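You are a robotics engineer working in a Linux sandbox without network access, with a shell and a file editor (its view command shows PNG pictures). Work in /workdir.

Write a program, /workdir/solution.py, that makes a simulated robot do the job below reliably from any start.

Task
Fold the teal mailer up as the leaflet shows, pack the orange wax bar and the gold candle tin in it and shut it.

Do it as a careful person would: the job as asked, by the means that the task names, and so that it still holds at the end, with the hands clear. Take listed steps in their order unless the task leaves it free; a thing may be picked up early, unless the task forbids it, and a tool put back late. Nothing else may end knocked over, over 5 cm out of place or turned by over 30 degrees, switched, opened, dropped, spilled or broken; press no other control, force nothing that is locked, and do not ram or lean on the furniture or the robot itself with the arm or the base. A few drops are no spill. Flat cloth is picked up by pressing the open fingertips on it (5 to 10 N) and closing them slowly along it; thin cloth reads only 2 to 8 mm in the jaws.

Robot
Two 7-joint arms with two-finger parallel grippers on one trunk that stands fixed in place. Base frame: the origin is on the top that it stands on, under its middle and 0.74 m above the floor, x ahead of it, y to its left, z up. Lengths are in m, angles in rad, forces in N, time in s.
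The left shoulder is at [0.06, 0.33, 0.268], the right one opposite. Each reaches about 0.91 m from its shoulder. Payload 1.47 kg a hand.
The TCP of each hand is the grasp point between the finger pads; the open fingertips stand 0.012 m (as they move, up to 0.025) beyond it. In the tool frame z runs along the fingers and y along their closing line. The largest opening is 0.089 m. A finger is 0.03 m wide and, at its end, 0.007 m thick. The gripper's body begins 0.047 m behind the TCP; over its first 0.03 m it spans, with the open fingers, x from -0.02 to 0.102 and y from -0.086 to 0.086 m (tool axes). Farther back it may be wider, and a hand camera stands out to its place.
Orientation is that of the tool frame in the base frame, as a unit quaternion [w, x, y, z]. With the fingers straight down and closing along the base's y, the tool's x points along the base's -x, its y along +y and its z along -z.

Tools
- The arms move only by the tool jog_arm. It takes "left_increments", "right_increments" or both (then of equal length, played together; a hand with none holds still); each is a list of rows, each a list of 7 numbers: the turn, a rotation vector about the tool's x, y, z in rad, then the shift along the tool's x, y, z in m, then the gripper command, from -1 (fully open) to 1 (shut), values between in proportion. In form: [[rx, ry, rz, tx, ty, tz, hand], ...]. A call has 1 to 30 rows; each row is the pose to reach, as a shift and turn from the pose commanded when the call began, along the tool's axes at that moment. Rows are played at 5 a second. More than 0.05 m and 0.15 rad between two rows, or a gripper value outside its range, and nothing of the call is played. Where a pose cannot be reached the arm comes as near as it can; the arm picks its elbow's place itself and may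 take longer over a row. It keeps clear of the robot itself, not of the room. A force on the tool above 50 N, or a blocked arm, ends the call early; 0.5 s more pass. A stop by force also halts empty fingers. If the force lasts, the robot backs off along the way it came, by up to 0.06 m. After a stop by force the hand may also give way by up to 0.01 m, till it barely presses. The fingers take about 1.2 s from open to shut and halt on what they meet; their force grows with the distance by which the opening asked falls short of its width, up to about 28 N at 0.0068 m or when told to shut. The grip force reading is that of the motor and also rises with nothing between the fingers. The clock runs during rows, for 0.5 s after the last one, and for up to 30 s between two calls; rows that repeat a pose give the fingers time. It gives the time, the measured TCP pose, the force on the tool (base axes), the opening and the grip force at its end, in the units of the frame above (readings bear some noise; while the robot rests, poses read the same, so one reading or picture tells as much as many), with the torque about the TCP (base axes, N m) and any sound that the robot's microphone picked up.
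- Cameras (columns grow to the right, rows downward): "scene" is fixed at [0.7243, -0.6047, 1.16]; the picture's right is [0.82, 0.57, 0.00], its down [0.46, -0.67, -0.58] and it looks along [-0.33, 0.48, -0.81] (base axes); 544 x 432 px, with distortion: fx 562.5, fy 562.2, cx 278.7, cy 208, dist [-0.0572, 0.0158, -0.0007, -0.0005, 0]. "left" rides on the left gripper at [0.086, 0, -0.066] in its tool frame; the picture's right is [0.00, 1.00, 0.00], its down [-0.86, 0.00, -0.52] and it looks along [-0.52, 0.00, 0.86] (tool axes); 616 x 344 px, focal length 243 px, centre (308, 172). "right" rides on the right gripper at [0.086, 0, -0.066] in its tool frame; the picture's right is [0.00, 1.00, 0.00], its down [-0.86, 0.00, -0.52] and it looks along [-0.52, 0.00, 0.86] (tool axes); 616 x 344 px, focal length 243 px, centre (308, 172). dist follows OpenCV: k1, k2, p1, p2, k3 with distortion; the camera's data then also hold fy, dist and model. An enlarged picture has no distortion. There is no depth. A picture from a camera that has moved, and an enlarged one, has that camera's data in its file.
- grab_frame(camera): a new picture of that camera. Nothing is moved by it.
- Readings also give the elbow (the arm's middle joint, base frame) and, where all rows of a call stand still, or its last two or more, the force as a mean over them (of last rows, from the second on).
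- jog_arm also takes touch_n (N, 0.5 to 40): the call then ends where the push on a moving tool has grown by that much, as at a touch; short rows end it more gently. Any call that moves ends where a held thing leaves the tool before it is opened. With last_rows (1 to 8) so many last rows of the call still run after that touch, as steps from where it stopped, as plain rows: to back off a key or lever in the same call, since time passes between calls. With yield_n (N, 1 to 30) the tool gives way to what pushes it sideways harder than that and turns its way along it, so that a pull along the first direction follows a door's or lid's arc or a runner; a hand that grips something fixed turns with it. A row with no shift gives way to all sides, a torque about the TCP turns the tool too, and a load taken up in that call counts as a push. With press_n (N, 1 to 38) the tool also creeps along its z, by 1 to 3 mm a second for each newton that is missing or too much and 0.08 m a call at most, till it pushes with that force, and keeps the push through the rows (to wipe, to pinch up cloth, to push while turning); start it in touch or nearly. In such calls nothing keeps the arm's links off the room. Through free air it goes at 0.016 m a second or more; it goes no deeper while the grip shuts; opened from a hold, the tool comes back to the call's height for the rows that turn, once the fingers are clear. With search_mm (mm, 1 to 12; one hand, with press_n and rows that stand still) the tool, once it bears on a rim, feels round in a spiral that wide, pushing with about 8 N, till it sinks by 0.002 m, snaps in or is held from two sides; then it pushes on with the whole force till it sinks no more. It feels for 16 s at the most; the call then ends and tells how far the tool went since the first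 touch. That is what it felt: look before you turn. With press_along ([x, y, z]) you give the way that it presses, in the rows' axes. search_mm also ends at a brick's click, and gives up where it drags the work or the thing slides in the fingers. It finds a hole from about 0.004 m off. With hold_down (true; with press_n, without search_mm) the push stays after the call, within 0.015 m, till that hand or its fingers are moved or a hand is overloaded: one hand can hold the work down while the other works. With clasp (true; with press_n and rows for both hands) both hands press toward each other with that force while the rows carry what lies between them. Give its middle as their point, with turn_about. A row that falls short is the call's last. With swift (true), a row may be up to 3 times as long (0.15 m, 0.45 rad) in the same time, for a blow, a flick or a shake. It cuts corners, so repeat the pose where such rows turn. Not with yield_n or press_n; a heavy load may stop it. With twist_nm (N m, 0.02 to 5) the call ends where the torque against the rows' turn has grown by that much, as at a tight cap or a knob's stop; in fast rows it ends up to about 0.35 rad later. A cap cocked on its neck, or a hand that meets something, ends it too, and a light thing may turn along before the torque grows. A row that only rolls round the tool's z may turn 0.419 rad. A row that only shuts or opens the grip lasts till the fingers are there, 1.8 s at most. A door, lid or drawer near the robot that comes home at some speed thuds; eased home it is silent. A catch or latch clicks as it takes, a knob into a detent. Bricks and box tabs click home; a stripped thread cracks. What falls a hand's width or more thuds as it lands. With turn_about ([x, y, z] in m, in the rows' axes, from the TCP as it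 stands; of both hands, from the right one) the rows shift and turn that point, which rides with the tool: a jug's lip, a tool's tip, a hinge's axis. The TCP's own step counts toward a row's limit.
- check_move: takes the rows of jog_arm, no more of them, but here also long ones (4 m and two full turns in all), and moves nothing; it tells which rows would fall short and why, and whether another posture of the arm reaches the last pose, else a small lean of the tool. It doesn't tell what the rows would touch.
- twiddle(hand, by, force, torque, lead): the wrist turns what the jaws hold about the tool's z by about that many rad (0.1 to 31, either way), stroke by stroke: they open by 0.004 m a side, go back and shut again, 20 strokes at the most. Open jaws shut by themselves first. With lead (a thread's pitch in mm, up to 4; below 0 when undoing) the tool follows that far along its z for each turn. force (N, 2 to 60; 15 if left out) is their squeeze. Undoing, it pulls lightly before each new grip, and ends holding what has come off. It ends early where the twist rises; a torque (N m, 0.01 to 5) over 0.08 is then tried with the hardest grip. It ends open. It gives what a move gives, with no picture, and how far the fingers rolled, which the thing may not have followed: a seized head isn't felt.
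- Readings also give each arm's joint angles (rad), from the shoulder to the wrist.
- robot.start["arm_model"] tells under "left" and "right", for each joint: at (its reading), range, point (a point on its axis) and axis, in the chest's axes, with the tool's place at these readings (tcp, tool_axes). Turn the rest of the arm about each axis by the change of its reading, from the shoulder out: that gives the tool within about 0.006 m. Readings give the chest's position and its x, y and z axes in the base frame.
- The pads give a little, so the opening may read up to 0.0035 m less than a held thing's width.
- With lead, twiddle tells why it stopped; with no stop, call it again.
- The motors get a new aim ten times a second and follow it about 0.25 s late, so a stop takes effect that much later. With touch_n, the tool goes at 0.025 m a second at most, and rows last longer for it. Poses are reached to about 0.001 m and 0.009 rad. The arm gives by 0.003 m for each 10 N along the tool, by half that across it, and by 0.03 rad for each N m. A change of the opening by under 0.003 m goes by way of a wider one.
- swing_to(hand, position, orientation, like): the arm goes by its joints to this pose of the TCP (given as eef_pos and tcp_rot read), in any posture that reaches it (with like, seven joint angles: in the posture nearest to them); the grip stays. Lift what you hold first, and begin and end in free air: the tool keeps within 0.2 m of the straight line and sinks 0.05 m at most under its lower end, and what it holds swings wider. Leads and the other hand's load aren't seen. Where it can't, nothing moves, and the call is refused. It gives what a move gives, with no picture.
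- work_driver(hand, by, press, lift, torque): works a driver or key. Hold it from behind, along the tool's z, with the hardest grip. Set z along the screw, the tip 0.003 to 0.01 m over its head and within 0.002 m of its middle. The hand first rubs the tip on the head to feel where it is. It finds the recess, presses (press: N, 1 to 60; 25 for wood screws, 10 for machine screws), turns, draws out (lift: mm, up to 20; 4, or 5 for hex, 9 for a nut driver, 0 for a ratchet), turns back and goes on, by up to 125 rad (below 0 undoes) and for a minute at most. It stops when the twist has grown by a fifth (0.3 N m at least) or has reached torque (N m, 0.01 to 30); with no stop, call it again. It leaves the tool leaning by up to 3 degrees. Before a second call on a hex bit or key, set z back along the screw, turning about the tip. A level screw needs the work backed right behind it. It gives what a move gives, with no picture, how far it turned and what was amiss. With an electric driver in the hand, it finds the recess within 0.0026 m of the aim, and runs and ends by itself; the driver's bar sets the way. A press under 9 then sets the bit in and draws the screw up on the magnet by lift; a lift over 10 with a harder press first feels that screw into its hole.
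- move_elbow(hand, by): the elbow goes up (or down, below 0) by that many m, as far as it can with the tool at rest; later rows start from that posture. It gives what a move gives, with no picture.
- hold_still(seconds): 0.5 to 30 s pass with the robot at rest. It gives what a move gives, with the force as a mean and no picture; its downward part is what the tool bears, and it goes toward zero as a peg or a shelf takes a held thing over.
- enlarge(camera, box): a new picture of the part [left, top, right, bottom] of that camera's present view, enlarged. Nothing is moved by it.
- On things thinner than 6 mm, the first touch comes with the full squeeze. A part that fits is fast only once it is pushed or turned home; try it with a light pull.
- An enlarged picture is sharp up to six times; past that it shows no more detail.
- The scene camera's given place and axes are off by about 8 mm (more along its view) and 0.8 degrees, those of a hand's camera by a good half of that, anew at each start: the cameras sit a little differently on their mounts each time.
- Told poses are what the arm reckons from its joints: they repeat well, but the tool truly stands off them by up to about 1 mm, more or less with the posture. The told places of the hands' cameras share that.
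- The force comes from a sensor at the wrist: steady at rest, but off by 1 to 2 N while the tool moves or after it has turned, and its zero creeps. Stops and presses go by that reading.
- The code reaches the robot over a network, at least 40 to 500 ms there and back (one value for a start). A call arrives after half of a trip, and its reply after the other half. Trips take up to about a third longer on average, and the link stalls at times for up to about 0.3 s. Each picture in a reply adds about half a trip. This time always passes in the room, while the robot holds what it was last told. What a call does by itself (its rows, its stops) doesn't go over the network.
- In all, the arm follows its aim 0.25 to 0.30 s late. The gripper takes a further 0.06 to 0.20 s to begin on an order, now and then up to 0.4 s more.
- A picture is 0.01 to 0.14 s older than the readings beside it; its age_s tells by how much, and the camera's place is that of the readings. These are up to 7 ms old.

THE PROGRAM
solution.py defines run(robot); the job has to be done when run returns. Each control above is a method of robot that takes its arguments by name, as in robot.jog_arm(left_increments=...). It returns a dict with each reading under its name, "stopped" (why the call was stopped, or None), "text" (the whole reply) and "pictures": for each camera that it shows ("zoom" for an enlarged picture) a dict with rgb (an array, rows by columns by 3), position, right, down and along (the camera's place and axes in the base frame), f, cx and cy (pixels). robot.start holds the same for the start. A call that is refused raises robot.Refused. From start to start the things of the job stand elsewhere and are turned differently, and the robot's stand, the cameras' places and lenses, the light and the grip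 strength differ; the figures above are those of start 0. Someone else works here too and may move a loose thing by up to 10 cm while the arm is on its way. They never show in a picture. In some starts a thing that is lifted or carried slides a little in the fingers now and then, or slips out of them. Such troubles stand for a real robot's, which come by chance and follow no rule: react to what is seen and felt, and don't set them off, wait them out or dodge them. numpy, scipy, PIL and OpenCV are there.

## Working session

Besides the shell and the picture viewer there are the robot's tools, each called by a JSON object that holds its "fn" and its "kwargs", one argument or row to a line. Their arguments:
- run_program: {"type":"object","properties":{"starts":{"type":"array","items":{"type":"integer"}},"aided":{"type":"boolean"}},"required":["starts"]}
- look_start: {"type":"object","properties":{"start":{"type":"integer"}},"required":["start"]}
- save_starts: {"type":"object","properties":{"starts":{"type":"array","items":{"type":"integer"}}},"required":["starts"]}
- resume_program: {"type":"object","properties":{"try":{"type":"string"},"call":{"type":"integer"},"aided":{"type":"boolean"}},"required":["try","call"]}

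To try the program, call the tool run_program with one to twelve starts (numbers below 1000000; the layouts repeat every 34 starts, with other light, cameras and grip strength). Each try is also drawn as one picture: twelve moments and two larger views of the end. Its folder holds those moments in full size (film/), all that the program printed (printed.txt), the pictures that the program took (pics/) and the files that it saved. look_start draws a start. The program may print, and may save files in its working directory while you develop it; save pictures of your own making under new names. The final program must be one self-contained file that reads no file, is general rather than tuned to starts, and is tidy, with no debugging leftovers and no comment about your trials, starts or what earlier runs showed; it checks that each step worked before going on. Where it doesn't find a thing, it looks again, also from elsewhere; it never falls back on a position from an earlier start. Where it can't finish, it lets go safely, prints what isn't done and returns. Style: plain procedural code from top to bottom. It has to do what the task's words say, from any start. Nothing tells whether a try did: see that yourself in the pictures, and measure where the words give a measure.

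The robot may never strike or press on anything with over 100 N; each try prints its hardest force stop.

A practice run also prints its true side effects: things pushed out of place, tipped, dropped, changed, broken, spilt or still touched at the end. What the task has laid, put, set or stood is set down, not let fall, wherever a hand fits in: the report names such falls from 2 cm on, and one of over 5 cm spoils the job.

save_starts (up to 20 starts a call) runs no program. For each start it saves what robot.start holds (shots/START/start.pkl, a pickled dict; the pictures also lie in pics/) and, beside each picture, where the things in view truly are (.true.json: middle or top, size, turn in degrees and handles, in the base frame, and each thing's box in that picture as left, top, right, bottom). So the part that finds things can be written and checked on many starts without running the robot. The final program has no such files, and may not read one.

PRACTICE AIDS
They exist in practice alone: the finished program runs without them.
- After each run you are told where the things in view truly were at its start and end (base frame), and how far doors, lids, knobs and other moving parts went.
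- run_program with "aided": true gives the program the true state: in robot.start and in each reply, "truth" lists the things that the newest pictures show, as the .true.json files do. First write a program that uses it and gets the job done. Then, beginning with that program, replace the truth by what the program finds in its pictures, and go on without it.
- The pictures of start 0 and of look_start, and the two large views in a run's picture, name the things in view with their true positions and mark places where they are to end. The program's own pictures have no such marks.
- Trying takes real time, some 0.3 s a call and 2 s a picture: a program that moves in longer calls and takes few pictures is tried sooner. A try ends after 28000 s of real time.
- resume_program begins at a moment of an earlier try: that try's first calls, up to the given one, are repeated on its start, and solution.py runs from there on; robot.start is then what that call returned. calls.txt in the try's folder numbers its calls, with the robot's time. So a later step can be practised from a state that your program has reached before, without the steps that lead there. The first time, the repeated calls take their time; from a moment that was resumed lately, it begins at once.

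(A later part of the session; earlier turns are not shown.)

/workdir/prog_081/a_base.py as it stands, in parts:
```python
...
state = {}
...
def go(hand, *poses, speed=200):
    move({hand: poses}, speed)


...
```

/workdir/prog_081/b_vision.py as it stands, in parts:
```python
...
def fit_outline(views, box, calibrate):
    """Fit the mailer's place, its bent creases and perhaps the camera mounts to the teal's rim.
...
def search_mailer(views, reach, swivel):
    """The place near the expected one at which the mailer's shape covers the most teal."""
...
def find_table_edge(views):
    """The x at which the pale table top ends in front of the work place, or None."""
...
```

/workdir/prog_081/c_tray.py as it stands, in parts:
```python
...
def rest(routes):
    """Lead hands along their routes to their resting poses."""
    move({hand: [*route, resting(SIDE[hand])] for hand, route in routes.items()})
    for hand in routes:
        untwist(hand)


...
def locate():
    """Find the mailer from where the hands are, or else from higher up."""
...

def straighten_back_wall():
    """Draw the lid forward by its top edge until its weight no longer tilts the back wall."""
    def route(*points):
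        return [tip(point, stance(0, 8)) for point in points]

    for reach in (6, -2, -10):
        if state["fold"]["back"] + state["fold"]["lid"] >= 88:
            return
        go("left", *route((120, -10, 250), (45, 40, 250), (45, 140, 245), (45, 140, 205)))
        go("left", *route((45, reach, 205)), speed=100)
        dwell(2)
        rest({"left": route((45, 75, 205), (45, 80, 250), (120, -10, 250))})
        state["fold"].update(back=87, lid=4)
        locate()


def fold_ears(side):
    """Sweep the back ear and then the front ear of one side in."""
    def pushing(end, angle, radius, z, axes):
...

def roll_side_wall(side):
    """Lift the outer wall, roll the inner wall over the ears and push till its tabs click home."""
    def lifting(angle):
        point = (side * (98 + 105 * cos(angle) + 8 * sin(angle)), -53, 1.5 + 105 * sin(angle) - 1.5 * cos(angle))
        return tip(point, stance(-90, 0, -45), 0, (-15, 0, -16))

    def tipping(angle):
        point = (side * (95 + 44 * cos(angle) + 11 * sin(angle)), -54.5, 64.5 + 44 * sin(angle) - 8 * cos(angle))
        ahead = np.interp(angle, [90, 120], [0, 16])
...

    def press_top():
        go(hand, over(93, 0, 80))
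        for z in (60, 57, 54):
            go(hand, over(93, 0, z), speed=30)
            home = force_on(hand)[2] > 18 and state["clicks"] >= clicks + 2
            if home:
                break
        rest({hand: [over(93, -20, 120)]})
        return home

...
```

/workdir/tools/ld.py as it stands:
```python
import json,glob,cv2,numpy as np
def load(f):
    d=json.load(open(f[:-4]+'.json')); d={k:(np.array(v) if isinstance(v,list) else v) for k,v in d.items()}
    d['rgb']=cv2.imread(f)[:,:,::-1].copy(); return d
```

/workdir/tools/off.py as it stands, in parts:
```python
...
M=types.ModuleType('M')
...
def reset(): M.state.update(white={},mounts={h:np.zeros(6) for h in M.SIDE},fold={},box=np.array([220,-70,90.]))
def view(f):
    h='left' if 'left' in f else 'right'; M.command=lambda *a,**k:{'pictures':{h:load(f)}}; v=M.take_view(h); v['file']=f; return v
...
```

View /workdir/view/b.png

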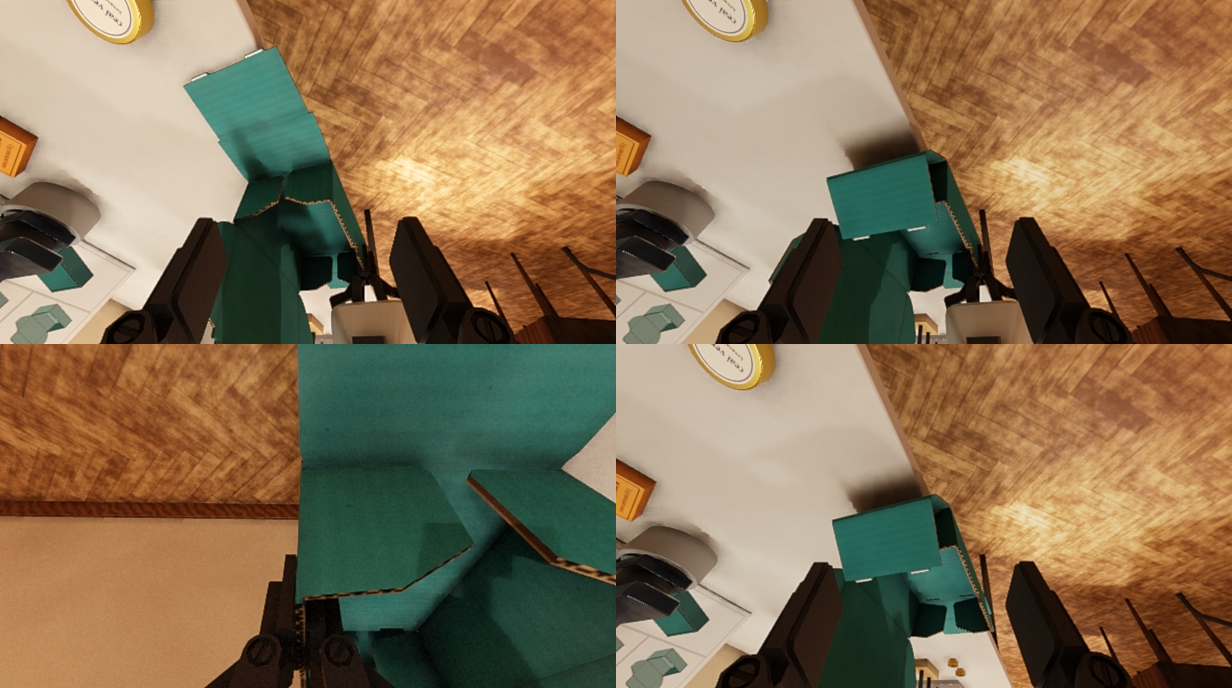

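{"fn": "resume_program", "kwargs": {
  "try": "081_start272",
  "call": 156,
  "aided": true
}}

```text
start 272: the program ran to its end; ended at 324 s after 3 calls; force stops 0; side effects: post box front is still touched; post box right inner is still touched; picture: runs/082_start272/film.png
truly, at the start (base frame, m): teal mailer middle [0.24, -0.115, 0.002], turned 91.0 degrees; orange wax bar middle [0.048, 0.105, 0.009], turned 20.0 degrees; teal mailer inside top [0.236, -0.115, 0.003], turned 91.0 degrees; gold candle tin middle [0.314, 0.165, 0.01], turned 108.0 degrees; teal mailer left front ear middle [0.328, -0.233, 0.002], turned to -0.0 degrees (shut 90.0, open 0.0); teal mailer front wall middle [0.327, -0.113, 0.002], turned to 0.0 degrees (shut 90.0, open 0.0); teal mailer right front ear middle [0.324, 0.007, 0.002], turned to -0.0 degrees (shut 90.0, open 0.0); teal mailer right inner wall middle [0.236, 0.084, 0.002], turned to 0.0 degrees (shut 90.0, open 0.0); teal mailer right wall top middle [0.237, 0.05, 0.002], turned to 0.0 degrees (shut 90.0, open 0.0); teal mailer left outer wall middle [0.242, -0.245, 0.002], turned to 0.0 degrees (shut 90.0, open 0.0); teal mailer left wall top middle [0.242, -0.279, 0.002], turned to 0.0 degrees (shut 90.0, open 0.0); teal mailer right outer wall middle [0.237, 0.015, 0.002], turned to -0.0 degrees (shut 90.0, open 0.0); teal mailer left inner wall middle [0.243, -0.314, 0.002], turned to 0.0 degrees (shut 90.0, open 0.0); teal mailer left back ear middle [0.155, -0.236, 0.002], turned to 0.0 degrees (shut 90.0, open 0.0); teal mailer right back ear middle [0.151, 0.004, 0.002], turned to 0.0 degrees (shut 90.0, open 0.0); teal mailer back wall middle [0.151, -0.116, 0.002], turned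 to -0.0 degrees (shut 90.0, open 0.0)
truly, at the end (base frame, m): teal mailer middle [0.37, -0.126, 0.008], turned 90.0 degrees; orange wax bar middle [0.048, 0.105, 0.009], turned 20.0 degrees; teal mailer right inner wall middle [0.37, -0.041, 0.05], turned to 115.6 degrees (shut 90.0, open 0.0); teal mailer right front ear middle [0.401, -0.032, 0.042], turned to 89.5 degrees (shut 90.0, open 0.0); teal mailer right outer wall middle [0.37, -0.029, 0.045], turned to 89.7 degrees (shut 90.0, open 0.0); teal mailer right wall top middle [0.371, -0.034, 0.079], turned to 53.1 degrees (shut 90.0, open 0.0); teal mailer left front ear middle [0.402, -0.223, 0.031], turned to 87.4 degrees (shut 90.0, open 0.0); teal mailer front wall middle [0.427, -0.127, 0.038], turned to 90.9 degrees (shut 90.0, open 0.0); teal mailer right back ear middle [0.332, -0.033, 0.049], turned to 89.4 degrees (shut 90.0, open 0.0); teal mailer back wall middle [0.308, -0.128, 0.041], turned to 78.4 degrees (shut 90.0, open 0.0); teal mailer left back ear middle [0.333, -0.226, 0.038], turned to 83.0 degrees (shut 90.0, open 0.0); teal mailer left outer wall middle [0.371, -0.256, 0.002], turned to 3.3 degrees (shut 90.0, open 0.0); teal mailer right lid wing middle [0.3, -0.023, 0.133], turned to 5.6 degrees (shut 90.0, open 0.0); teal mailer left wall top middle [0.371, -0.291, 0.002], turned to 0.1 degrees (shut 90.0, open 0.0); teal mailer lid middle [0.298, -0.133, 0.126], turned to 6.0 degrees (shut 90.0, open 0.0); teal mailer left lid wing middle [0.299, -0.243, 0.12], turned to 0.1 degrees (shut 90.0, open 0.0)
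truly, parts that move: teal mailer left front ear turns from 90 (shut) to 0 (open) degrees: -0 at the start, -10.8 to 150.7 on the way, 87.4 at the end; teal mailer front wall turns from 90 (shut) to 0 (open) degrees: 0 at the start, 0 to 140.2 on the way, 90.9 at the end; teal mailer right front ear turns from 90 (shut) to 0 (open) degrees: -0 at the start, -10.8 to 150.1 on the way, 89.5 at the end; teal mailer right inner wall turns from 90 (shut) to 0 (open) degrees: 0 at the start, 0 to 116 on the way, 115.6 at the end; teal mailer right wall top turns from 90 (shut) to 0 (open) degrees: 0 at the start, 0 to 70.4 on the way, 53.1 at the end; teal mailer left outer wall turns from 90 (shut) to 0 (open) degrees: 0 at the start, 0 to 3.3 on the way, 3.3 at the end; teal mailer left wall top turns from 90 (shut) to 0 (open) degrees: 0 at the start, 0 to 0.1 on the way, 0.1 at the end; teal mailer right outer wall turns from 90 (shut) to 0 (open) degrees: -0 at the start, -0.1 to 90.2 on the way, 89.7 at the end
{'left_eef_pos': [0.3863, -0.0645, 0.0439], 'left_finger_gap': 0.0, 'left_force': [2.3, -16.6, -3.4], 'left_torque': [-0.34, -0.12, -0.05], 'right_eef_pos': [0.4266, -0.1821, 0.0536], 'right_force': [-2.5, 16.2, 3.4], 'stopped': None}
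['time_s: 322.9']
[0.37, -0.126, 0.008] 90.0 4
teal mailer right inner wall 115.6
teal mailer right front ear 89.5
teal mailer right outer wall 89.7
teal mailer right wall top 52.8
teal mailer left front ear 87.4
teal mailer front wall 90.9
teal mailer back wall 78.3
teal mailer left back ear 83.0
teal mailer left outer wall 3.3
teal mailer right lid wing 5.6
teal mailer lid 6.0
teal mailer right back ear 89.4
```

```bash
cd /workdir && cp final_081.py solution.py
```

```text
(no output)
```

```bash
cd /workdir && for d in runs/076_start22[6-9] runs/076_start23[01]; do echo $d; awk '/^== 5/,/^== 6/' $d/say.txt | grep -E 'straighten|roll_side|press_top|fit' | sed -E 's/^[0-9]+ +([0-9]+s )?//; s/roll_side_wa/r/; s/straighten_b/s/; s/press_top/p/; s/\([^)]*\) d\([^)]*\) err\([^)]*\)//; s/!!.*click.*/CLICK/' | cut -c1-110 | tr '\n' ';' | tr -s ' '; echo; done
```

```text
runs/076_start226
== 5 rll call 173 edge 402.0 F=89 B=73 fe-=83 fe+=85 be-=78 be+=89 w+=-6 M(367 -134 2 93 1) bar(145 141 9 -72 ;fit 0.91 lid=-10 back=76;s L | ;s L | F=92 B=92 lid=15 tk=3 M(371 -134 6 90 3) ;s hold_still | ;s L | F=89 B=88 lid=4 M(370 -134 2 90 0) ;fit 0.92 lid=3 back=89;r L | ;r L | fe+=89 o+=89 t+=83 i+=9 ;r L | t+=98 i+=48 ;r L e(-7 1 3) Fl(-10 -0 1) Fr(11 -1 1) | t+=70 i+=106 M(370 -129 2 90 1) ;r L e(-8 1 4) Fl(-13 -1 0) Fr(12 0 1) | B=86 i+=109 M(370 -127 3 90 1) ;r L e(-10 1 4) Fl(-16 -1 -1) Fr(16 0 1) | t+=72 M(370 -125 4 90 1) ;r L e(-12 0 5) Fl(-19 -2 -1) Fr(19 1 2) | M(370 -123 4 90 1) ;r L | t+=80 i+=100 M(370 -134 2 90 0) ;r L | ;p L | ;p L e(-1 -0 7) Fl(3 3 12) | o+=90 t+=86 i+=94 CLICK;p L e(-2 -1 9) Fl(4 5 18) | t+=93 i+=87 ;p L e(-2 -1 12) Fl(6 7 24) | ;p L | ;p swing_to left | ;== 6 rll call 197 edge 402.0 F=90 B=86 fe-=83 fe+=90 be-=78 be+=90 o+=90 t+=93 i+=86 lid=3 w+=-6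 tk=3 M(370 -1;
runs/076_start227
== 5 rll call 145 edge 401.0 F=90 B=75 fe-=86 fe+=87 be-=83 be+=90 M(365 -135 2 93 0) bar(233 194 9 -3 0) tin(;fit 0.96 lid=-0 be-=86 back=76;s L | ;s L | F=92 B=92 lid=15 tk=3 M(369 -135 5 90 3) ;s hold_still | ;s L | F=90 B=87 lid=3 M(368 -135 2 90 0) ;fit 0.94 lid=4 back=88;r L | B=86 ;r L | fe+=90 o+=90 t+=79 i+=9 tk=1 ;r L | t+=95 i+=52 ;r L e(-7 0 4) Fl(-11 1 1) Fr(11 0 1) | t+=73 i+=100 M(369 -128 3 89 1) ;r L e(-7 0 3) Fl(-12 1 0) Fr(12 1 1) | i+=108 ;r L e(-9 1 4) Fl(-15 -0 -1) Fr(15 1 2) | M(368 -126 4 89 1) ;r L e(-11 1 4) Fl(-18 -1 -1) Fr(19 2 2) | M(368 -123 4 89 1) ;r L | t+=77 i+=102 M(368 -134 2 90 0) ;r L | ;p L | ;p L e(-2 0 6) Fl(3 5 12) | t+=82 i+=97 CLICK;p L e(-1 -0 8) Fl(4 6 17) | t+=92 i+=88 ;p L e(-2 -0 11) Fl(5 7 22) | t+=94 i+=86 ;p L | ;p swing_to left | ;== 6 rll call 169 edge 401.0 F=90 B=85 fe-=86 fe+=90 be-=83 be+=90 o+=90 t+=93 i+=86 lid=3 M(368 -134 2 90 0) ;
runs/076_start228
== 5 rll call 148 edge 353.0 F=90 B=75 fe-=87 fe+=86 be-=83 be+=88 lid=2 M(317 -136 2 93 0) bar(218 345 9 177 ;fit 0.95 front=93 lid=1 back=76;s L | ;s L | F=92 B=92 lid=16 tk=3 M(320 -136 4 90 3) ;s hold_still | ;s L | F=90 B=87 lid=5 M(320 -136 2 90 0) ;fit 0.96 front=93 lid=4 back=87;r L | ;r L | fe+=90 o+=89 t+=81 i+=9 ;r L | t+=98 i+=50 ;r L e(-7 1 4) Fl(-10 -1 1) Fr(8 1 5) | t+=70 i+=107 M(320 -131 2 90 0) ;r L e(-9 1 4) Fl(-16 -1 -0) Fr(15 1 2) | B=86 i+=110 M(320 -129 3 90 1) ;r L e(-11 1 5) Fl(-19 -1 -1) Fr(19 2 3) | M(320 -127 4 89 1) ;r L | t+=79 i+=100 M(320 -136 2 90 0) ;r L | ;p L | ;p L e(-1 -0 6) Fl(2 3 11) | be+=90 t+=86 i+=93 CLICK;p L e(-2 -0 8) Fl(3 4 17) | t+=93 i+=88 ;p L e(-2 -0 11) Fl(6 6 23) | ;p L | ;p swing_to left | ;== 6 rll call 171 edge 353.0 F=90 B=85 fe-=86 fe+=90 be-=83 be+=90 o+=90 t+=93 i+=86 lid=4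 tk=3 M(320 -136 2 9;
runs/076_start229
== 5 rll call 154 edge 404.0 F=90 B=76 fe-=88 fe+=88 be-=83 be+=89 lid=5 M(367 -134 2 93 0) bar(284 213 9 96 0;fit 0.96 front=96 lid=0 back=79;s L | ;s L | F=92 B=92 lid=16 tk=3 M(372 -134 4 90 3) ;s hold_still | ;s L | F=90 B=88 lid=6 M(371 -134 2 90 0) ;fit 0.96 front=96 lid=3 back=89;r L | B=86 ;r L | fe+=90 o+=89 t+=81 i+=9 ;r L | t+=95 i+=52 ;r L e(-7 0 2) Fl(-11 0 0) Fr(12 1 0) | t+=73 i+=100 M(371 -128 3 90 1) ;r L e(-7 0 3) Fl(-12 -0 -0) Fr(12 1 1) | t+=71 i+=109 ;r L e(-9 1 3) Fl(-15 -1 -2) Fr(15 2 1) | M(371 -126 4 90 1) ;r L e(-11 1 4) Fl(-18 -1 -2) Fr(19 2 1) | o-=2 M(371 -123 4 90 2) ;r L | t+=77 i+=102 M(371 -134 2 90 0) ;r L | ;p L | ;p L e(-1 -0 6) Fl(4 4 12) | t+=85 i+=94 CLICK;p L e(-1 -1 9) Fl(6 5 17) | t+=92 i+=88 ;p L e(-1 -1 11) Fl(8 7 22) | ;p L | ;p swing_to left | ;== 6 rll call 178 edge 404.0 F=90 B=85 fe-=88 fe+=90 be-=83 be+=90 o+=90 t+=93 i+=86 lid=5 tk=3 M(371 -134 2 9;
runs/076_start230
== 5 rll call 140 edge 401.0 F=90 B=74 fe-=85 fe+=86 be-=84 be+=89 lid=2 M(366 -134 2 93 0) bar(299 142 9 -161;fit 0.94 front=97 lid=-1 back=77;s L | ;s L | F=92 B=92 lid=16 tk=3 M(371 -133 5 90 3) ;s hold_still | ;s L | F=90 B=88 lid=4 M(370 -133 2 90 0) ;fit 0.95 front=97 lid=4 back=88;r L | ;r L | fe+=90 o+=90 t+=81 i+=9 ;r L | t+=99 i+=47 ;r L e(-7 -0 3) Fl(-11 0 0) Fr(11 1 -0) | t+=73 i+=100 M(370 -127 3 90 1) ;r L e(-8 -0 4) Fl(-12 0 0) Fr(11 1 -0) | t+=70 i+=110 ;r L e(-10 -0 3) Fl(-15 0 -0) Fr(14 1 -0) | M(370 -125 3 90 1) ;r L e(-12 -0 4) Fl(-18 -1 -1) Fr(17 2 -0) | M(370 -123 4 90 1) ;r L | t+=80 i+=99 M(370 -133 2 90 0) CLICK;r L | ;p L | ;p L e(-1 -1 6) Fl(3 4 12) | t+=87 i+=93 ;p L e(-1 -1 8) Fl(4 7 16) | t+=92 i+=88 ;p L e(-2 -1 11) Fl(6 9 22) | t+=94 i+=86 ;p L g74.3 | ;p swing_to left | ;== 6 rll call 164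 edge 401.0 F=90 B=86 fe-=85 fe+=90 be-=83 be+=90 o+=90 t+=93 i+=86 lid=4 tk=3 M(370 -133 2 9;
runs/076_start231
== 5 rll call 158 edge 401.0 F=90 B=74 fe-=85 fe+=87 be-=84 be+=88 lid=4 M(364 -137 2 93 0) bar(63 193 9 125 0;fit 0.93 lid=3 be-=86 back=73;s L | ;s L | F=92 B=92 lid=16 tk=3 M(368 -137 5 90 3) ;s hold_still | ;s L | F=89 B=87 lid=5 M(368 -137 2 90 1) ;fit 0.93 lid=5 be-=86 back=86;r L | ;r L | fe+=89 be+=89 o+=89 t+=81 i+=9 ;r L | t+=98 i+=49 ;r L e(-8 0 4) Fl(-13 -1 1) Fr(13 1 1) | t+=72 i+=102 M(368 -130 2 89 1) ;r L e(-9 1 4) Fl(-15 -1 0) Fr(14 1 1) | i+=110 ;r L e(-11 0 4) Fl(-18 -2 -0) Fr(18 1 1) | M(368 -127 3 89 1) ;r L | t+=80 i+=99 M(368 -136 2 90 0) CLICK;r L | ;p L | ;p L e(-1 -0 6) Fl(1 3 10) | ;p L e(-2 -1 8) Fl(3 4 16) | t+=92 i+=88 ;p L e(-2 -1 11) Fl(6 6 22) | t+=94 i+=86 ;p L | ;p swing_to left | ;== 6 rll call 181 edge 401.0 F=90 B=85 fe-=85 fe+=90 be-=84 be+=90 o+=90 t+=93 i+=86 lid=5 tk=3 M(368 -136 2 9;
```

```bash
cd /workdir && sed -n '/^def fit_outline/,/^def find_table_edge/p' prog/b_vision.py | head -110
```

```text
def fit_outline(views, box, calibrate):
    """Fit the mailer's place, its bent creases and perhaps the camera mounts to the teal's rim.

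    Gives the share of the visible outline that matches, then box, fold and mounts.
    """
    bent = list(state["fold"])
    spread = np.r_[15, 15, 6, [4] * len(bent), [3, 3, 3, 0.3, 0.3, 0.3] * 2 * calibrate]

    def unpack(numbers):
        change = numbers * spread
        fold = {name: state["fold"][name] + change[3 + k] for k, name in enumerate(bent)}
        mounts = dict(zip(SIDE, change[-12:].reshape(2, 6))) if calibrate else state["mounts"]
        return box + change[:3], fold, mounts

    def along_normals(numbers):
        place, fold, mounts = unpack(numbers)
        shape = folded_panels(fold)
        return np.concatenate([(outline_pixels(view, place, shape, mounts)[chosen] * normals).sum(1)
                               for view, (chosen, normals, _) in zip(views, matches)])

    numbers, nudges = np.zeros(len(spread)), np.eye(len(spread))
    for span in (16, 12, 8, 5, 4, 4):
        place, fold, mounts = unpack(numbers)
        matches = [match_outline(view, place, folded_panels(fold), mounts, span) for view in views]
        offsets = np.nan_to_num(np.concatenate([match[2] for match in matches]), nan=1e3)
        weights = 0.3 / (1 + (offsets / (0.45 * span)) ** 2) ** 2
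        here = along_normals(numbers)
        slope = np.array([along_normals(numbers + 0.01 * nudge) - here for nudge in nudges]) / 0.01
        numbers = numbers + np.linalg.solve((slope * weights) @ slope.T + nudges,
                                            (slope * weights) @ offsets - numbers)
    return ((np.abs(offsets) < 3).sum() / max(len(offsets), 80),) + unpack(numbers)


def search_mailer(views, reach, swivel):
    """The place near the expected one at which the mailer's shape covers the most teal."""
    shape = folded_panels(state["fold"])
    shifts, swivels = np.arange(-reach, reach + 1, 50), np.arange(-swivel, swivel + 1, 20)
    grid = [state["box"] + change for change in itertools.product(shifts, shifts, swivels)]
    grid.sort(key=lambda box: -overlap(views, box, shape))
    peaks = [climb(lambda box: overlap(views, box, shape), box, [20, 20, 8], 4) for box in grid[:4]]
    return max(peaks, key=lambda peak: peak[1])[0]


def look():
    """Find the mailer again with both hand cameras; gives the views, or None if it is not seen."""
    views = [take_view(hand) for hand in SIDE]
    fits = [fit_outline(views, state["box"], False)]
    if fits[0][0] < 0.7:
        fits.append(fit_outline(views, search_mailer(views, 100, 40), False))
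    share, box, fold, _ = max(fits, key=lambda fit: fit[0])
    if share < 0.4:
        return None
    state["box"] = box
    state["fold"].update({name: angle for name, angle in fold.items() if name in ("back", "lid")})
    return views


def crease_angle(views, name, candidates):
    """The candidate angle of a crease that suits the views best; the first one wins a near tie."""
    scores = [overlap(views, state["box"], folded_panels({**state["fold"], name: angle}))
              for angle in candidates]
    scores[0] += 6
    return candidates[int(np.argmax(scores))]


def tilt_angle(view, inset):
    """How far the mailer is tipped forward over the line that lies `inset` before its middle."""
    def tipped(angle):
        matrix, pivot = turn([1, 0, 0], angle), np.array([0, -inset, 0])
        return [(pivot + (corners - pivot) @ matrix.T, matrix @ normal) for corners, normal in shape]

    shape = folded_panels(state["fold"])
    return max(range(55), key=lambda angle: overlap([view], state["box"], tipped(angle)))


def find_table_edge(views):
```

```bash
cd /workdir && cat > tools/bw.py <<'P'
# back wall and lid angles around the straightening, refitted from a final-build run's pictures
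import sys,pickle,re; sys.path.insert(0,'/workdir/tools')
from off import *
base=pickle.load(open('runs/076_start227/stage5.pkl','rb'))[2]
M.arm_mask=lambda v,h: np.zeros(v['teal'].shape,bool)
for d in sorted(sum((glob.glob('runs/'+a) for a in sys.argv[1:]),[])):
    C=[l.split()[3] for l in open(d+'/calls.txt') if l[0].isdigit()]
    G=[i for i,c in enumerate(C) if c=='grab_frame']
    F=[f for f in sorted(glob.glob(d+'/pics/*.png')) if '/000_' not in f]
    H=[i for i,c in enumerate(C) if c=='hold_still']
    if len(H)<7: continue
    M.state.update(base); reset()
    V=[view(f) for f in F[:4]]
    sh,box,_,mo=M.fit_outline(V,M.search_mailer(V[-2:],150,40),True); M.state['mounts']=mo; M.state['box']=box
    e=M.find_table_edge(V[-2:])
    k=max(i for i,g in enumerate(G) if g<H[6])
    M.state.update(box=np.array([e-33,-135,90.]),fold=dict(base['fold'])); s=''
    for j in (k-1,k+1):
        V=[view(f) for f in F[j:j+2]]
        for it in range(2):
            sh,box,fold,_=M.fit_outline(V,M.state['box'],False); M.state['box']=box; M.state['fold'].update(back=fold['back'],lid=fold['lid'])
            s+=' %.2f B%.1f l%.1f%s'%(sh,fold['back'],fold['lid'],' | '*it)
    print(d[-12:],s,flush=True)
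P
(timeout 200 python tools/bw.py '081_start26[1-7]' > /tmp/c1.txt & timeout 200 python tools/bw.py '081_start26[89]' '081_start27*' 080_start254 079_start246 > /tmp/c2.txt; wait); cat /tmp/c1.txt /tmp/c2.txt
python - <<'P'
import cv2,numpy as np
d='runs/081_start272/pics/'
I=[cv2.imread(d+n+'.png') for n in ('177_left','178_right','183_left','184_right')]
import glob
I+=[cv2.resize(cv2.imread(f),(616,344)) for f in sorted(glob.glob('runs/082_start272/pics/*.png')) if 'scene' not in f][-2:]
cv2.imwrite('view/b.png',np.vstack([np.hstack(I[i:i+2]) for i in (0,2,4)]))
P
```

```text
081_start261  0.87 B75.9 l-3.9 0.87 B76.6 l-5.8 |  0.88 B88.8 l-1.6 0.88 B89.6 l-2.5 | 
081_start262  0.88 B76.9 l1.1 0.90 B76.8 l1.4 |  0.84 B87.3 l2.2 0.85 B88.1 l0.8 | 
081_start263  0.90 B75.1 l-1.2 0.89 B75.1 l-1.2 |  0.88 B86.7 l2.1 0.87 B88.2 l1.3 | 
081_start264  0.82 B74.7 l2.6 0.82 B73.8 l4.5 |  0.76 B84.3 l9.0 0.73 B84.3 l9.9 | 
081_start265  0.80 B75.2 l-0.8 0.84 B75.2 l-0.3 |  0.86 B85.6 l5.3 0.87 B85.8 l5.8 | 
081_start266  0.93 B76.4 l-2.6 0.94 B76.8 l-3.6 |  0.94 B86.9 l-0.5 0.93 B87.3 l0.7 | 
081_start267  0.91 B76.7 l-1.5 0.90 B77.2 l-2.4 |  0.91 B87.2 l0.5 0.90 B88.4 l0.9 | 
079_start246  0.92 B76.3 l-2.1 0.92 B76.6 l-2.8 |  0.90 B86.2 l2.3 0.88 B86.0 l4.4 | 
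080_start254  0.91 B74.2 l0.8 0.89 B73.5 l2.2 |  0.91 B84.8 l7.7 0.82 B84.7 l8.0 | 
081_start268  0.90 B78.4 l-0.6 0.90 B78.6 l-0.9 |  0.86 B90.4 l1.4 0.88 B91.1 l1.4 | 
081_start269  0.91 B76.5 l-0.9 0.90 B76.5 l-0.9 |  0.88 B85.6 l5.4 0.88 B85.0 l7.1 | 
081_start270  0.93 B76.9 l-2.3 0.93 B77.2 l-3.0 |  0.92 B87.9 l0.3 0.93 B88.3 l1.1 | 
081_start271  0.90 B77.0 l-0.6 0.90 B77.1 l-0.6 |  0.88 B87.8 l0.7 0.89 B88.6 l0.7 | 
081_start272  0.88 B78.8 l2.2 0.90 B78.5 l2.9 |  0.87 B90.3 l6.5 0.86 B90.8 l5.8 | 
```

View /workdir/view/b.png

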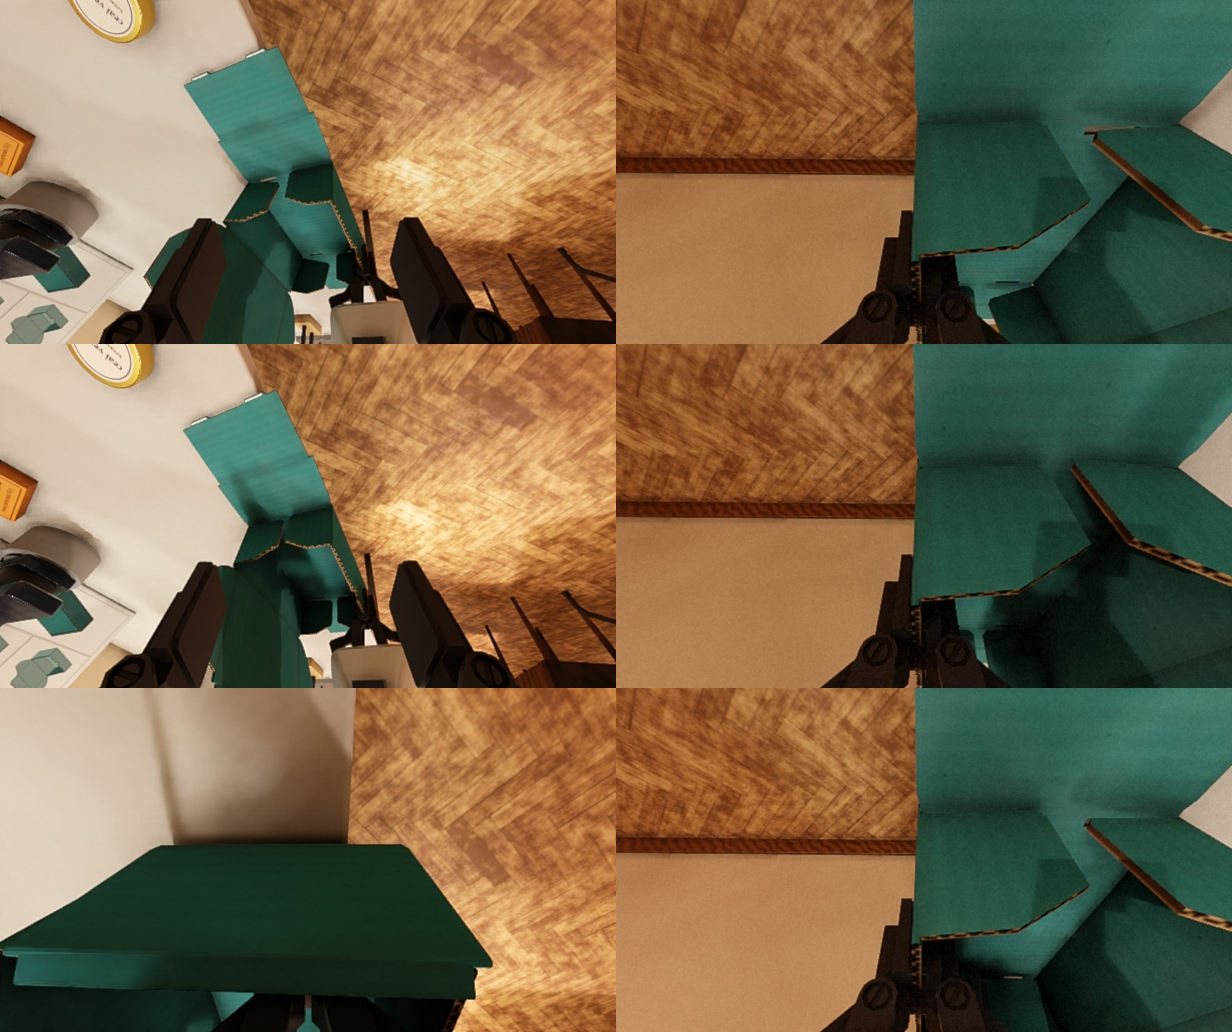

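```bash
cd /workdir && python - <<'P'
import sys
sys.path.insert(0,'tools'); from ed import *
rep('''    """Draw the lid forward by its top edge until its weight no longer tilts the back wall."""
''','''    """Draw the lid forward by its top edge until its weight no longer tilts the back wall.

    Then nudge it back to upright, since the wing of a lid that leans forward is in the side wall's way.
    """
''')
rep('''["lid"] >= 88:
            return
''','''["lid"] >= 88:
            break
''')
rep('''        state["fold"].update(back=87, lid=4)
        locate()
''','''        state["fold"].update(back=87, lid=4)
        locate()
    go("left", *route((120, -10, 250), (45, 0, 250), (45, 0, 205)))
    go("left", *route((45, 40, 205)), speed=30)
    rest({"left": route((45, 10, 205), (120, -10, 250))})
''')
P
tools/mk 6
```

```text
(no output)
```

{"fn": "run_program", "kwargs": {
  "starts": [272,266,269,265],
  "aided": true
}}

```text
start 272: the program ran to its end; ended at 342 s after 170 calls; force stops 0; side effects: post box front is still touched; picture: runs/083_start272/film.png
truly, at the start (base frame, m): teal mailer middle [0.24, -0.115, 0.002], turned 91.0 degrees; orange wax bar middle [0.048, 0.105, 0.009], turned 20.0 degrees; teal mailer inside top [0.236, -0.115, 0.003], turned 91.0 degrees; gold candle tin middle [0.314, 0.165, 0.01], turned 108.0 degrees; teal mailer left front ear middle [0.328, -0.233, 0.002], turned to -0.0 degrees (shut 90.0, open 0.0); teal mailer front wall middle [0.327, -0.113, 0.002], turned to 0.0 degrees (shut 90.0, open 0.0); teal mailer right front ear middle [0.324, 0.007, 0.002], turned to -0.0 degrees (shut 90.0, open 0.0); teal mailer right inner wall middle [0.236, 0.084, 0.002], turned to 0.0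 degrees (shut 90.0, open 0.0); teal mailer right wall top middle [0.237, 0.05, 0.002], turned to 0.0 degrees (shut 90.0, open 0.0); teal mailer left outer wall middle [0.242, -0.245, 0.002], turned to 0.0 degrees (shut 90.0, open 0.0); teal mailer left wall top middle [0.242, -0.279, 0.002], turned to 0.0 degrees (shut 90.0, open 0.0); teal mailer right outer wall middle [0.237, 0.015, 0.002], turned to -0.0 degrees (shut 90.0, open 0.0); teal mailer left inner wall middle [0.243, -0.314, 0.002], turned to 0.0 degrees (shut 90.0, open 0.0); teal mailer left back ear middle [0.155, -0.236, 0.002], turned to 0.0 degrees (shut 90.0, open 0.0); teal mailer right back ear middle [0.151, 0.004, 0.002], turned to 0.0 degrees (shut 90.0, open 0.0); teal mailer back wall middle [0.151, -0.116, 0.002], turned to -0.0 degrees (shut 90.0, open 0.0)
truly, at the end (base frame, m): teal mailer middle [0.37, -0.137, 0.002], turned 91.0 degrees; orange wax bar middle [0.048, 0.105, 0.009], turned 20.0 degrees; teal mailer inside top [0.366, -0.137, 0.003], turned 91.0 degrees; gold candle tin middle [0.314, 0.165, 0.01], turned 108.0 degrees; teal mailer left front ear middle [0.403, -0.233, 0.032], turned to 87.2 degrees (shut 90.0, open 0.0); teal mailer front wall middle [0.427, -0.136, 0.034], turned to 89.9 degrees (shut 90.0, open 0.0); teal mailer left back ear middle [0.337, -0.236, 0.034], turned to 82.2 degrees (shut 90.0, open 0.0); teal mailer left outer wall middle [0.372, -0.267, 0.002], turned to 0.7 degrees (shut 90.0, open 0.0); teal mailer back wall middle [0.311, -0.138, 0.033], turned to 85.1 degrees (shut 90.0, open 0.0); teal mailer left wall top middle [0.373, -0.302, 0.003], turned to 0.1 degrees (shut 90.0, open 0.0); teal mailer lid middle [0.31, -0.138, 0.119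], turned to 7.2 degrees (shut 90.0, open 0.0); teal mailer left lid wing middle [0.312, -0.248, 0.12], turned to 0.0 degrees (shut 90.0, open 0.0); teal mailer right front ear middle [0.4, -0.041, 0.032], turned to 89.5 degrees (shut 90.0, open 0.0); teal mailer right wall top middle [0.369, -0.042, 0.065], turned to 93.0 degrees (shut 90.0, open 0.0); teal mailer right lid wing middle [0.309, -0.027, 0.12], turned to 1.3 degrees (shut 90.0, open 0.0); teal mailer right inner wall middle [0.369, -0.046, 0.034], turned to 86.4 degrees (shut 90.0, open 0.0)
truly, parts that move: teal mailer left front ear turns from 90 (shut) to 0 (open) degrees: -0 at the start, -11.5 to 150.6 on the way, 87.2 at the end; teal mailer front wall turns from 90 (shut) to 0 (open) degrees: 0 at the start, 0 to 140.5 on the way, 89.9 at the end; teal mailer right front ear turns from 90 (shut) to 0 (open) degrees: -0 at the start, -11.5 to 149.8 on the way, 89.5 at the end; teal mailer right inner wall turns from 90 (shut) to 0 (open) degrees: 0 at the start, 0 to 109.9 on the way, 86.4 at the end; teal mailer right wall top turns from 90 (shut) to 0 (open) degrees: 0 at the start, 0 to 95.3 on the way, 93 at the end; teal mailer left outer wall turns from 90 (shut) to 0 (open) degrees: 0 at the start, 0 to 1.3 on the way, 0.7 at the end; teal mailer left wall top turns from 90 (shut) to 0 (open) degrees: 0 at the start, 0 to 0.1 on the way, 0.1 at the end; teal mailer right outer wall turns from 90 (shut) to 0 (open) degrees: -0 at the start, -0.1 to 90.5 on the way, 90.5 at the end

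start 266: the program ran to its end; ended at 322 s after 180 calls; force stops 0; side effects: post box front is still touched; picture: runs/083_start266/film.png
truly, at the start (base frame, m): teal mailer middle [0.162, 0.003, 0.002], turned 55.0 degrees; orange wax bar middle [0.171, 0.291, 0.009], turned -64.0 degrees; teal mailer inside top [0.159, 0.006, 0.003], turned 55.0 degrees; gold candle tin middle [0.312, 0.304, 0.01], turned 88.0 degrees; teal mailer right front ear middle [0.301, 0.053, 0.002], turned to -0.0 degrees (shut 90.0, open 0.0); teal mailer right wall top middle [0.256, 0.139, 0.002], turned to 0.0 degrees (shut 90.0, open 0.0); teal mailer right inner wall middle [0.275, 0.167, 0.002], turned to 0.0 degrees (shut 90.0, open 0.0); teal mailer right outer wall middle [0.236, 0.11, 0.002], turned to -0.0 degrees (shut 90.0, open 0.0); teal mailer front wall middle [0.234, -0.046, 0.002], turned to 0.0 degrees (shut 90.0, open 0.0); teal mailer right back ear middle [0.159, 0.151, 0.002], turned to 0.0 degrees (shut 90.0, open 0.0); teal mailer right lid wing middle [0.081, 0.194, 0.002], turned to 0.0 degrees (shut 90.0, open 0.0); teal mailer back wall middle [0.089, 0.054, 0.002], turned to -0.0 degrees (shut 90.0, open 0.0); teal mailer left front ear middle [0.165, -0.144, 0.002], turned to -0.0 degrees (shut 90.0, open 0.0)
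truly, at the end (base frame, m): teal mailer middle [0.32, -0.135, 0.002], turned 90.0 degrees; orange wax bar middle [0.171, 0.291, 0.009], turned -64.0 degrees; teal mailer inside top [0.316, -0.135, 0.003], turned 90.0 degrees; gold candle tin middle [0.312, 0.304, 0.01], turned 88.0 degrees; teal mailer left front ear middle [0.351, -0.231, 0.032], turned to 86.7 degrees (shut 90.0, open 0.0); teal mailer front wall middle [0.376, -0.135, 0.033], turned to 89.9 degrees (shut 90.0, open 0.0); teal mailer left back ear middle [0.285, -0.232, 0.034], turned to 83.5 degrees (shut 90.0, open 0.0); teal mailer left outer wall middle [0.32, -0.265, 0.002], turned to 0.7 degrees (shut 90.0, open 0.0); teal mailer back wall middle [0.26, -0.135, 0.033], turned to 85.2 degrees (shut 90.0, open 0.0); teal mailer left wall top middle [0.32, -0.3, 0.002], turned to 0.1 degrees (shut 90.0, open 0.0); teal mailer lid middle [0.256, -0.135, 0.119], turned to 3.5 degrees (shut 90.0, open 0.0); teal mailer left lid wing middle [0.257, -0.245, 0.12], turned to 0.1 degrees (shut 90.0, open 0.0); teal mailer right front ear middle [0.351, -0.04, 0.032], turned to 89.5 degrees (shut 90.0, open 0.0); teal mailer right wall top middle [0.319, -0.039, 0.064], turned to 92.0 degrees (shut 90.0, open 0.0); teal mailer right inner wall middle [0.319, -0.043, 0.033], turned to 87.3 degrees (shut 90.0, open 0.0); teal mailer right lid wing middle [0.257, -0.024, 0.12], turned to 1.3 degrees (shut 90.0, open 0.0)
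truly, parts that move: teal mailer right front ear turns from 90 (shut) to 0 (open) degrees: -0 at the start, -19.4 to 148.2 on the way, 89.5 at the end; teal mailer right wall top turns from 90 (shut) to 0 (open) degrees: 0 at the start, 0 to 95.1 on the way, 92 at the end; teal mailer right inner wall turns from 90 (shut) to 0 (open) degrees: 0 at the start, 0 to 109.2 on the way, 87.3 at the end; teal mailer right outer wall turns from 90 (shut) to 0 (open) degrees: -0 at the start, -0.1 to 90.4 on the way, 90.4 at the end; teal mailer front wall turns from 90 (shut) to 0 (open) degrees: 0 at the start, 0 to 143.6 on the way, 89.9 at the end; teal mailer right back ear turns from 90 (shut) to 0 (open) degrees: 0 at the start, -27.8 to 152.2 on the way, 90.2 at the end; teal mailer right lid wing turns from 90 (shut) to 0 (open) degrees: 0 at the start, -2.7 to 1.5 on the way, 1.3 at the end; teal mailer back wall turns from 90 (shut) to 0 (open) degrees: -0 at the start, -1.3 to 148.2 on the way, 85.2 at the end

start 269: the program ran to its end; ended at 357 s after 173 calls; force stops 0; side effects: post box front is still touched; picture: runs/083_start269/film.png
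truly, at the start (base frame, m): teal mailer middle [0.233, -0.036, 0.002], turned 73.0 degrees; orange wax bar middle [0.159, 0.237, 0.009], turned 5.0 degrees; teal mailer inside top [0.229, -0.035, 0.003], turned 73.0 degrees; gold candle tin middle [0.295, 0.328, 0.01], turned -140.0 degrees; teal mailer right front ear middle [0.351, 0.053, 0.002], turned to -0.0 degrees (shut 90.0, open 0.0); teal mailer front wall middle [0.317, -0.062, 0.002], turned to 0.0 degrees (shut 90.0, open 0.0); teal mailer right outer wall middle [0.271, 0.088, 0.002], turned to -0.0 degrees (shut 90.0, open 0.0); teal mailer right wall top middle [0.281, 0.121, 0.002], turned to 0.0 degrees (shut 90.0, open 0.0); teal mailer left front ear middle [0.28, -0.177, 0.002], turned to -0.0 degrees (shut 90.0, open 0.0); teal mailer right inner wall middle [0.291, 0.154, 0.002], turned to 0.0 degrees (shut 90.0, open 0.0); teal mailer right back ear middle [0.185, 0.104, 0.002], turned to 0.0 degrees (shut 90.0, open 0.0); teal mailer left outer wall middle [0.194, -0.161, 0.002], turned to 0.0 degrees (shut 90.0, open 0.0); teal mailer back wall middle [0.149, -0.01, 0.002], turned to -0.0 degrees (shut 90.0, open 0.0); teal mailer left wall top middle [0.184, -0.194, 0.002], turned to 0.0 degrees (shut 90.0, open 0.0); teal mailer left inner wall middle [0.174, -0.227, 0.002], turned to 0.0 degrees (shut 90.0, open 0.0); teal mailer left back ear middle [0.115, -0.125, 0.002], turned to 0.0 degrees (shut 90.0, open 0.0)
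truly, at the end (base frame, m): teal mailer middle [0.369, -0.134, 0.002], turned 90.0 degrees; orange wax bar middle [0.159, 0.237, 0.009], turned 5.0 degrees; teal mailer inside top [0.365, -0.134, 0.003], turned 90.0 degrees; gold candle tin middle [0.295, 0.328, 0.01], turned -140.0 degrees; teal mailer left front ear middle [0.401, -0.231, 0.032], turned to 85.6 degrees (shut 90.0, open 0.0); teal mailer front wall middle [0.426, -0.134, 0.033], turned to 89.8 degrees (shut 90.0, open 0.0); teal mailer left back ear middle [0.335, -0.232, 0.034], turned to 83.5 degrees (shut 90.0, open 0.0); teal mailer left outer wall middle [0.369, -0.264, 0.002], turned to 0.7 degrees (shut 90.0, open 0.0); teal mailer back wall middle [0.31, -0.135, 0.033], turned to 85.4 degrees (shut 90.0, open 0.0); teal mailer left wall top middle [0.369, -0.299, 0.003], turned to 0.1 degrees (shut 90.0, open 0.0); teal mailer left lid wing middle [0.306, -0.245, 0.12], turned to 0.1 degrees (shut 90.0, open 0.0); teal mailer lid middle [0.306, -0.135, 0.119], turned to 3.6 degrees (shut 90.0, open 0.0); teal mailer right wall top middle [0.369, -0.039, 0.065], turned to 92.7 degrees (shut 90.0, open 0.0); teal mailer right front ear middle [0.4, -0.039, 0.032], turned to 89.5 degrees (shut 90.0, open 0.0); teal mailer right inner wall middle [0.369, -0.043, 0.034], turned to 86.6 degrees (shut 90.0, open 0.0); teal mailer right lid wing middle [0.305, -0.024, 0.12], turned to -1.5 degrees (shut 90.0, open 0.0)
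truly, parts that move: teal mailer right front ear turns from 90 (shut) to 0 (open) degrees: -0 at the start, -12.7 to 148.1 on the way, 89.5 at the end; teal mailer front wall turns from 90 (shut) to 0 (open) degrees: 0 at the start, 0 to 141 on the way, 89.8 at the end; teal mailer right outer wall turns from 90 (shut) to 0 (open) degrees: -0 at the start, -0 to 90.4 on the way, 90.4 at the end; teal mailer right wall top turns from 90 (shut) to 0 (open) degrees: 0 at the start, 0 to 97.8 on the way, 92.7 at the end; teal mailer left front ear turns from 90 (shut) to 0 (open) degrees: -0 at the start, -12.7 to 148 on the way, 85.6 at the end; teal mailer right inner wall turns from 90 (shut) to 0 (open) degrees: 0 at the start, 0 to 109.2 on the way, 86.6 at the end; teal mailer right back ear turns from 90 (shut) to 0 (open) degrees: 0 at the start, -25 to 154.4 on the way, 90.2 at the end; teal mailer left outer wall turns from 90 (shut) to 0 (open) degrees: 0 at the start, 0 to 1.3 on the way, 0.7 at the end

start 265: the program ran to its end; ended at 431 s after 195 calls; force stops 0; side effects: post box front is still touched; picture: runs/083_start265/film.png
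truly, at the start (base frame, m): teal mailer middle [0.219, -0.096, 0.002], turned 100.0 degrees; orange wax bar middle [0.063, 0.193, 0.009], turned 125.0 degrees; gold candle tin middle [0.238, 0.314, 0.01], turned 44.0 degrees; teal mailer front wall middle [0.306, -0.081, 0.002], turned to 0.0 degrees (shut 90.0, open 0.0); teal mailer left front ear middle [0.326, -0.2, 0.002], turned to -0.0 degrees (shut 90.0, open 0.0); teal mailer right front ear middle [0.284, 0.037, 0.002], turned to -0.0 degrees (shut 90.0, open 0.0); teal mailer left outer wall middle [0.242, -0.225, 0.002], turned to 0.0 degrees (shut 90.0, open 0.0); teal mailer right inner wall middle [0.185, 0.1, 0.002], turned to 0.0 degrees (shut 90.0, open 0.0); teal mailer right outer wall middle [0.197, 0.032, 0.002], turned to -0.0 degrees (shut 90.0, open 0.0); teal mailer left wall top middle [0.248, -0.259, 0.002], turned to 0.0 degrees (shut 90.0, open 0.0); teal mailer right wall top middle [0.191, 0.066, 0.002], turned to 0.0 degrees (shut 90.0, open 0.0); teal mailer left inner wall middle [0.254, -0.293, 0.002], turned to 0.0 degrees (shut 90.0, open 0.0); teal mailer back wall middle [0.133, -0.112, 0.002], turned to -0.0 degrees (shut 90.0, open 0.0); teal mailer left back ear middle [0.155, -0.23, 0.002], turned to 0.0 degrees (shut 90.0, open 0.0); teal mailer right back ear middle [0.113, 0.007, 0.002], turned to 0.0 degrees (shut 90.0, open 0.0)
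truly, at the end (base frame, m): teal mailer middle [0.37, -0.134, 0.002], turned 90.0 degrees; orange wax bar middle [0.063, 0.193, 0.009], turned 125.0 degrees; teal mailer inside top [0.366, -0.134, 0.003], turned 90.0 degrees; gold candle tin middle [0.238, 0.314, 0.01], turned 44.0 degrees; teal mailer left front ear middle [0.401, -0.23, 0.032], turned to 88.4 degrees (shut 90.0, open 0.0); teal mailer front wall middle [0.426, -0.134, 0.033], turned to 89.7 degrees (shut 90.0, open 0.0); teal mailer left back ear middle [0.335, -0.232, 0.034], turned to 82.1 degrees (shut 90.0, open 0.0); teal mailer left outer wall middle [0.369, -0.264, 0.002], turned to 0.7 degrees (shut 90.0, open 0.0); teal mailer back wall middle [0.311, -0.134, 0.033], turned to 85.6 degrees (shut 90.0, open 0.0); teal mailer left lid wing middle [0.307, -0.244, 0.12], turned to 0.0 degrees (shut 90.0, open 0.0); teal mailer lid middle [0.308, -0.134, 0.119], turned to 4.1 degrees (shut 90.0, open 0.0); teal mailer right wall top middle [0.37, -0.039, 0.065], turned to 92.8 degrees (shut 90.0, open 0.0); teal mailer right front ear middle [0.402, -0.039, 0.032], turned to 89.5 degrees (shut 90.0, open 0.0); teal mailer right lid wing middle [0.309, -0.024, 0.12], turned to 1.2 degrees (shut 90.0, open 0.0); teal mailer right inner wall middle [0.37, -0.043, 0.033], turned to 86.5 degrees (shut 90.0, open 0.0); teal mailer left inner wall middle [0.369, -0.333, 0.003], turned to -0.0 degrees (shut 90.0, open 0.0)
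truly, parts that move: teal mailer front wall turns from 90 (shut) to 0 (open) degrees: 0 at the start, 0 to 145.9 on the way, 89.7 at the end; teal mailer left front ear turns from 90 (shut) to 0 (open) degrees: -0 at the start, -26 to 151.1 on the way, 88.4 at the end; teal mailer right front ear turns from 90 (shut) to 0 (open) degrees: -0 at the start, -26 to 148.3 on the way, 89.5 at the end; teal mailer left outer wall turns from 90 (shut) to 0 (open) degrees: 0 at the start, 0 to 0.8 on the way, 0.7 at the end; teal mailer right inner wall turns from 90 (shut) to 0 (open) degrees: 0 at the start, 0 to 109.5 on the way, 86.5 at the end; teal mailer right outer wall turns from 90 (shut) to 0 (open) degrees: -0 at the start, -0.1 to 90.5 on the way, 90.5 at the end; teal mailer left wall top turns from 90 (shut) to 0 (open) degrees: 0 at the start, 0 to 0.1 on the way, 0.1 at the end; teal mailer right wall top turns from 90 (shut) to 0 (open) degrees: 0 at the start, 0 to 97.9 on the way, 92.8 at the end
```

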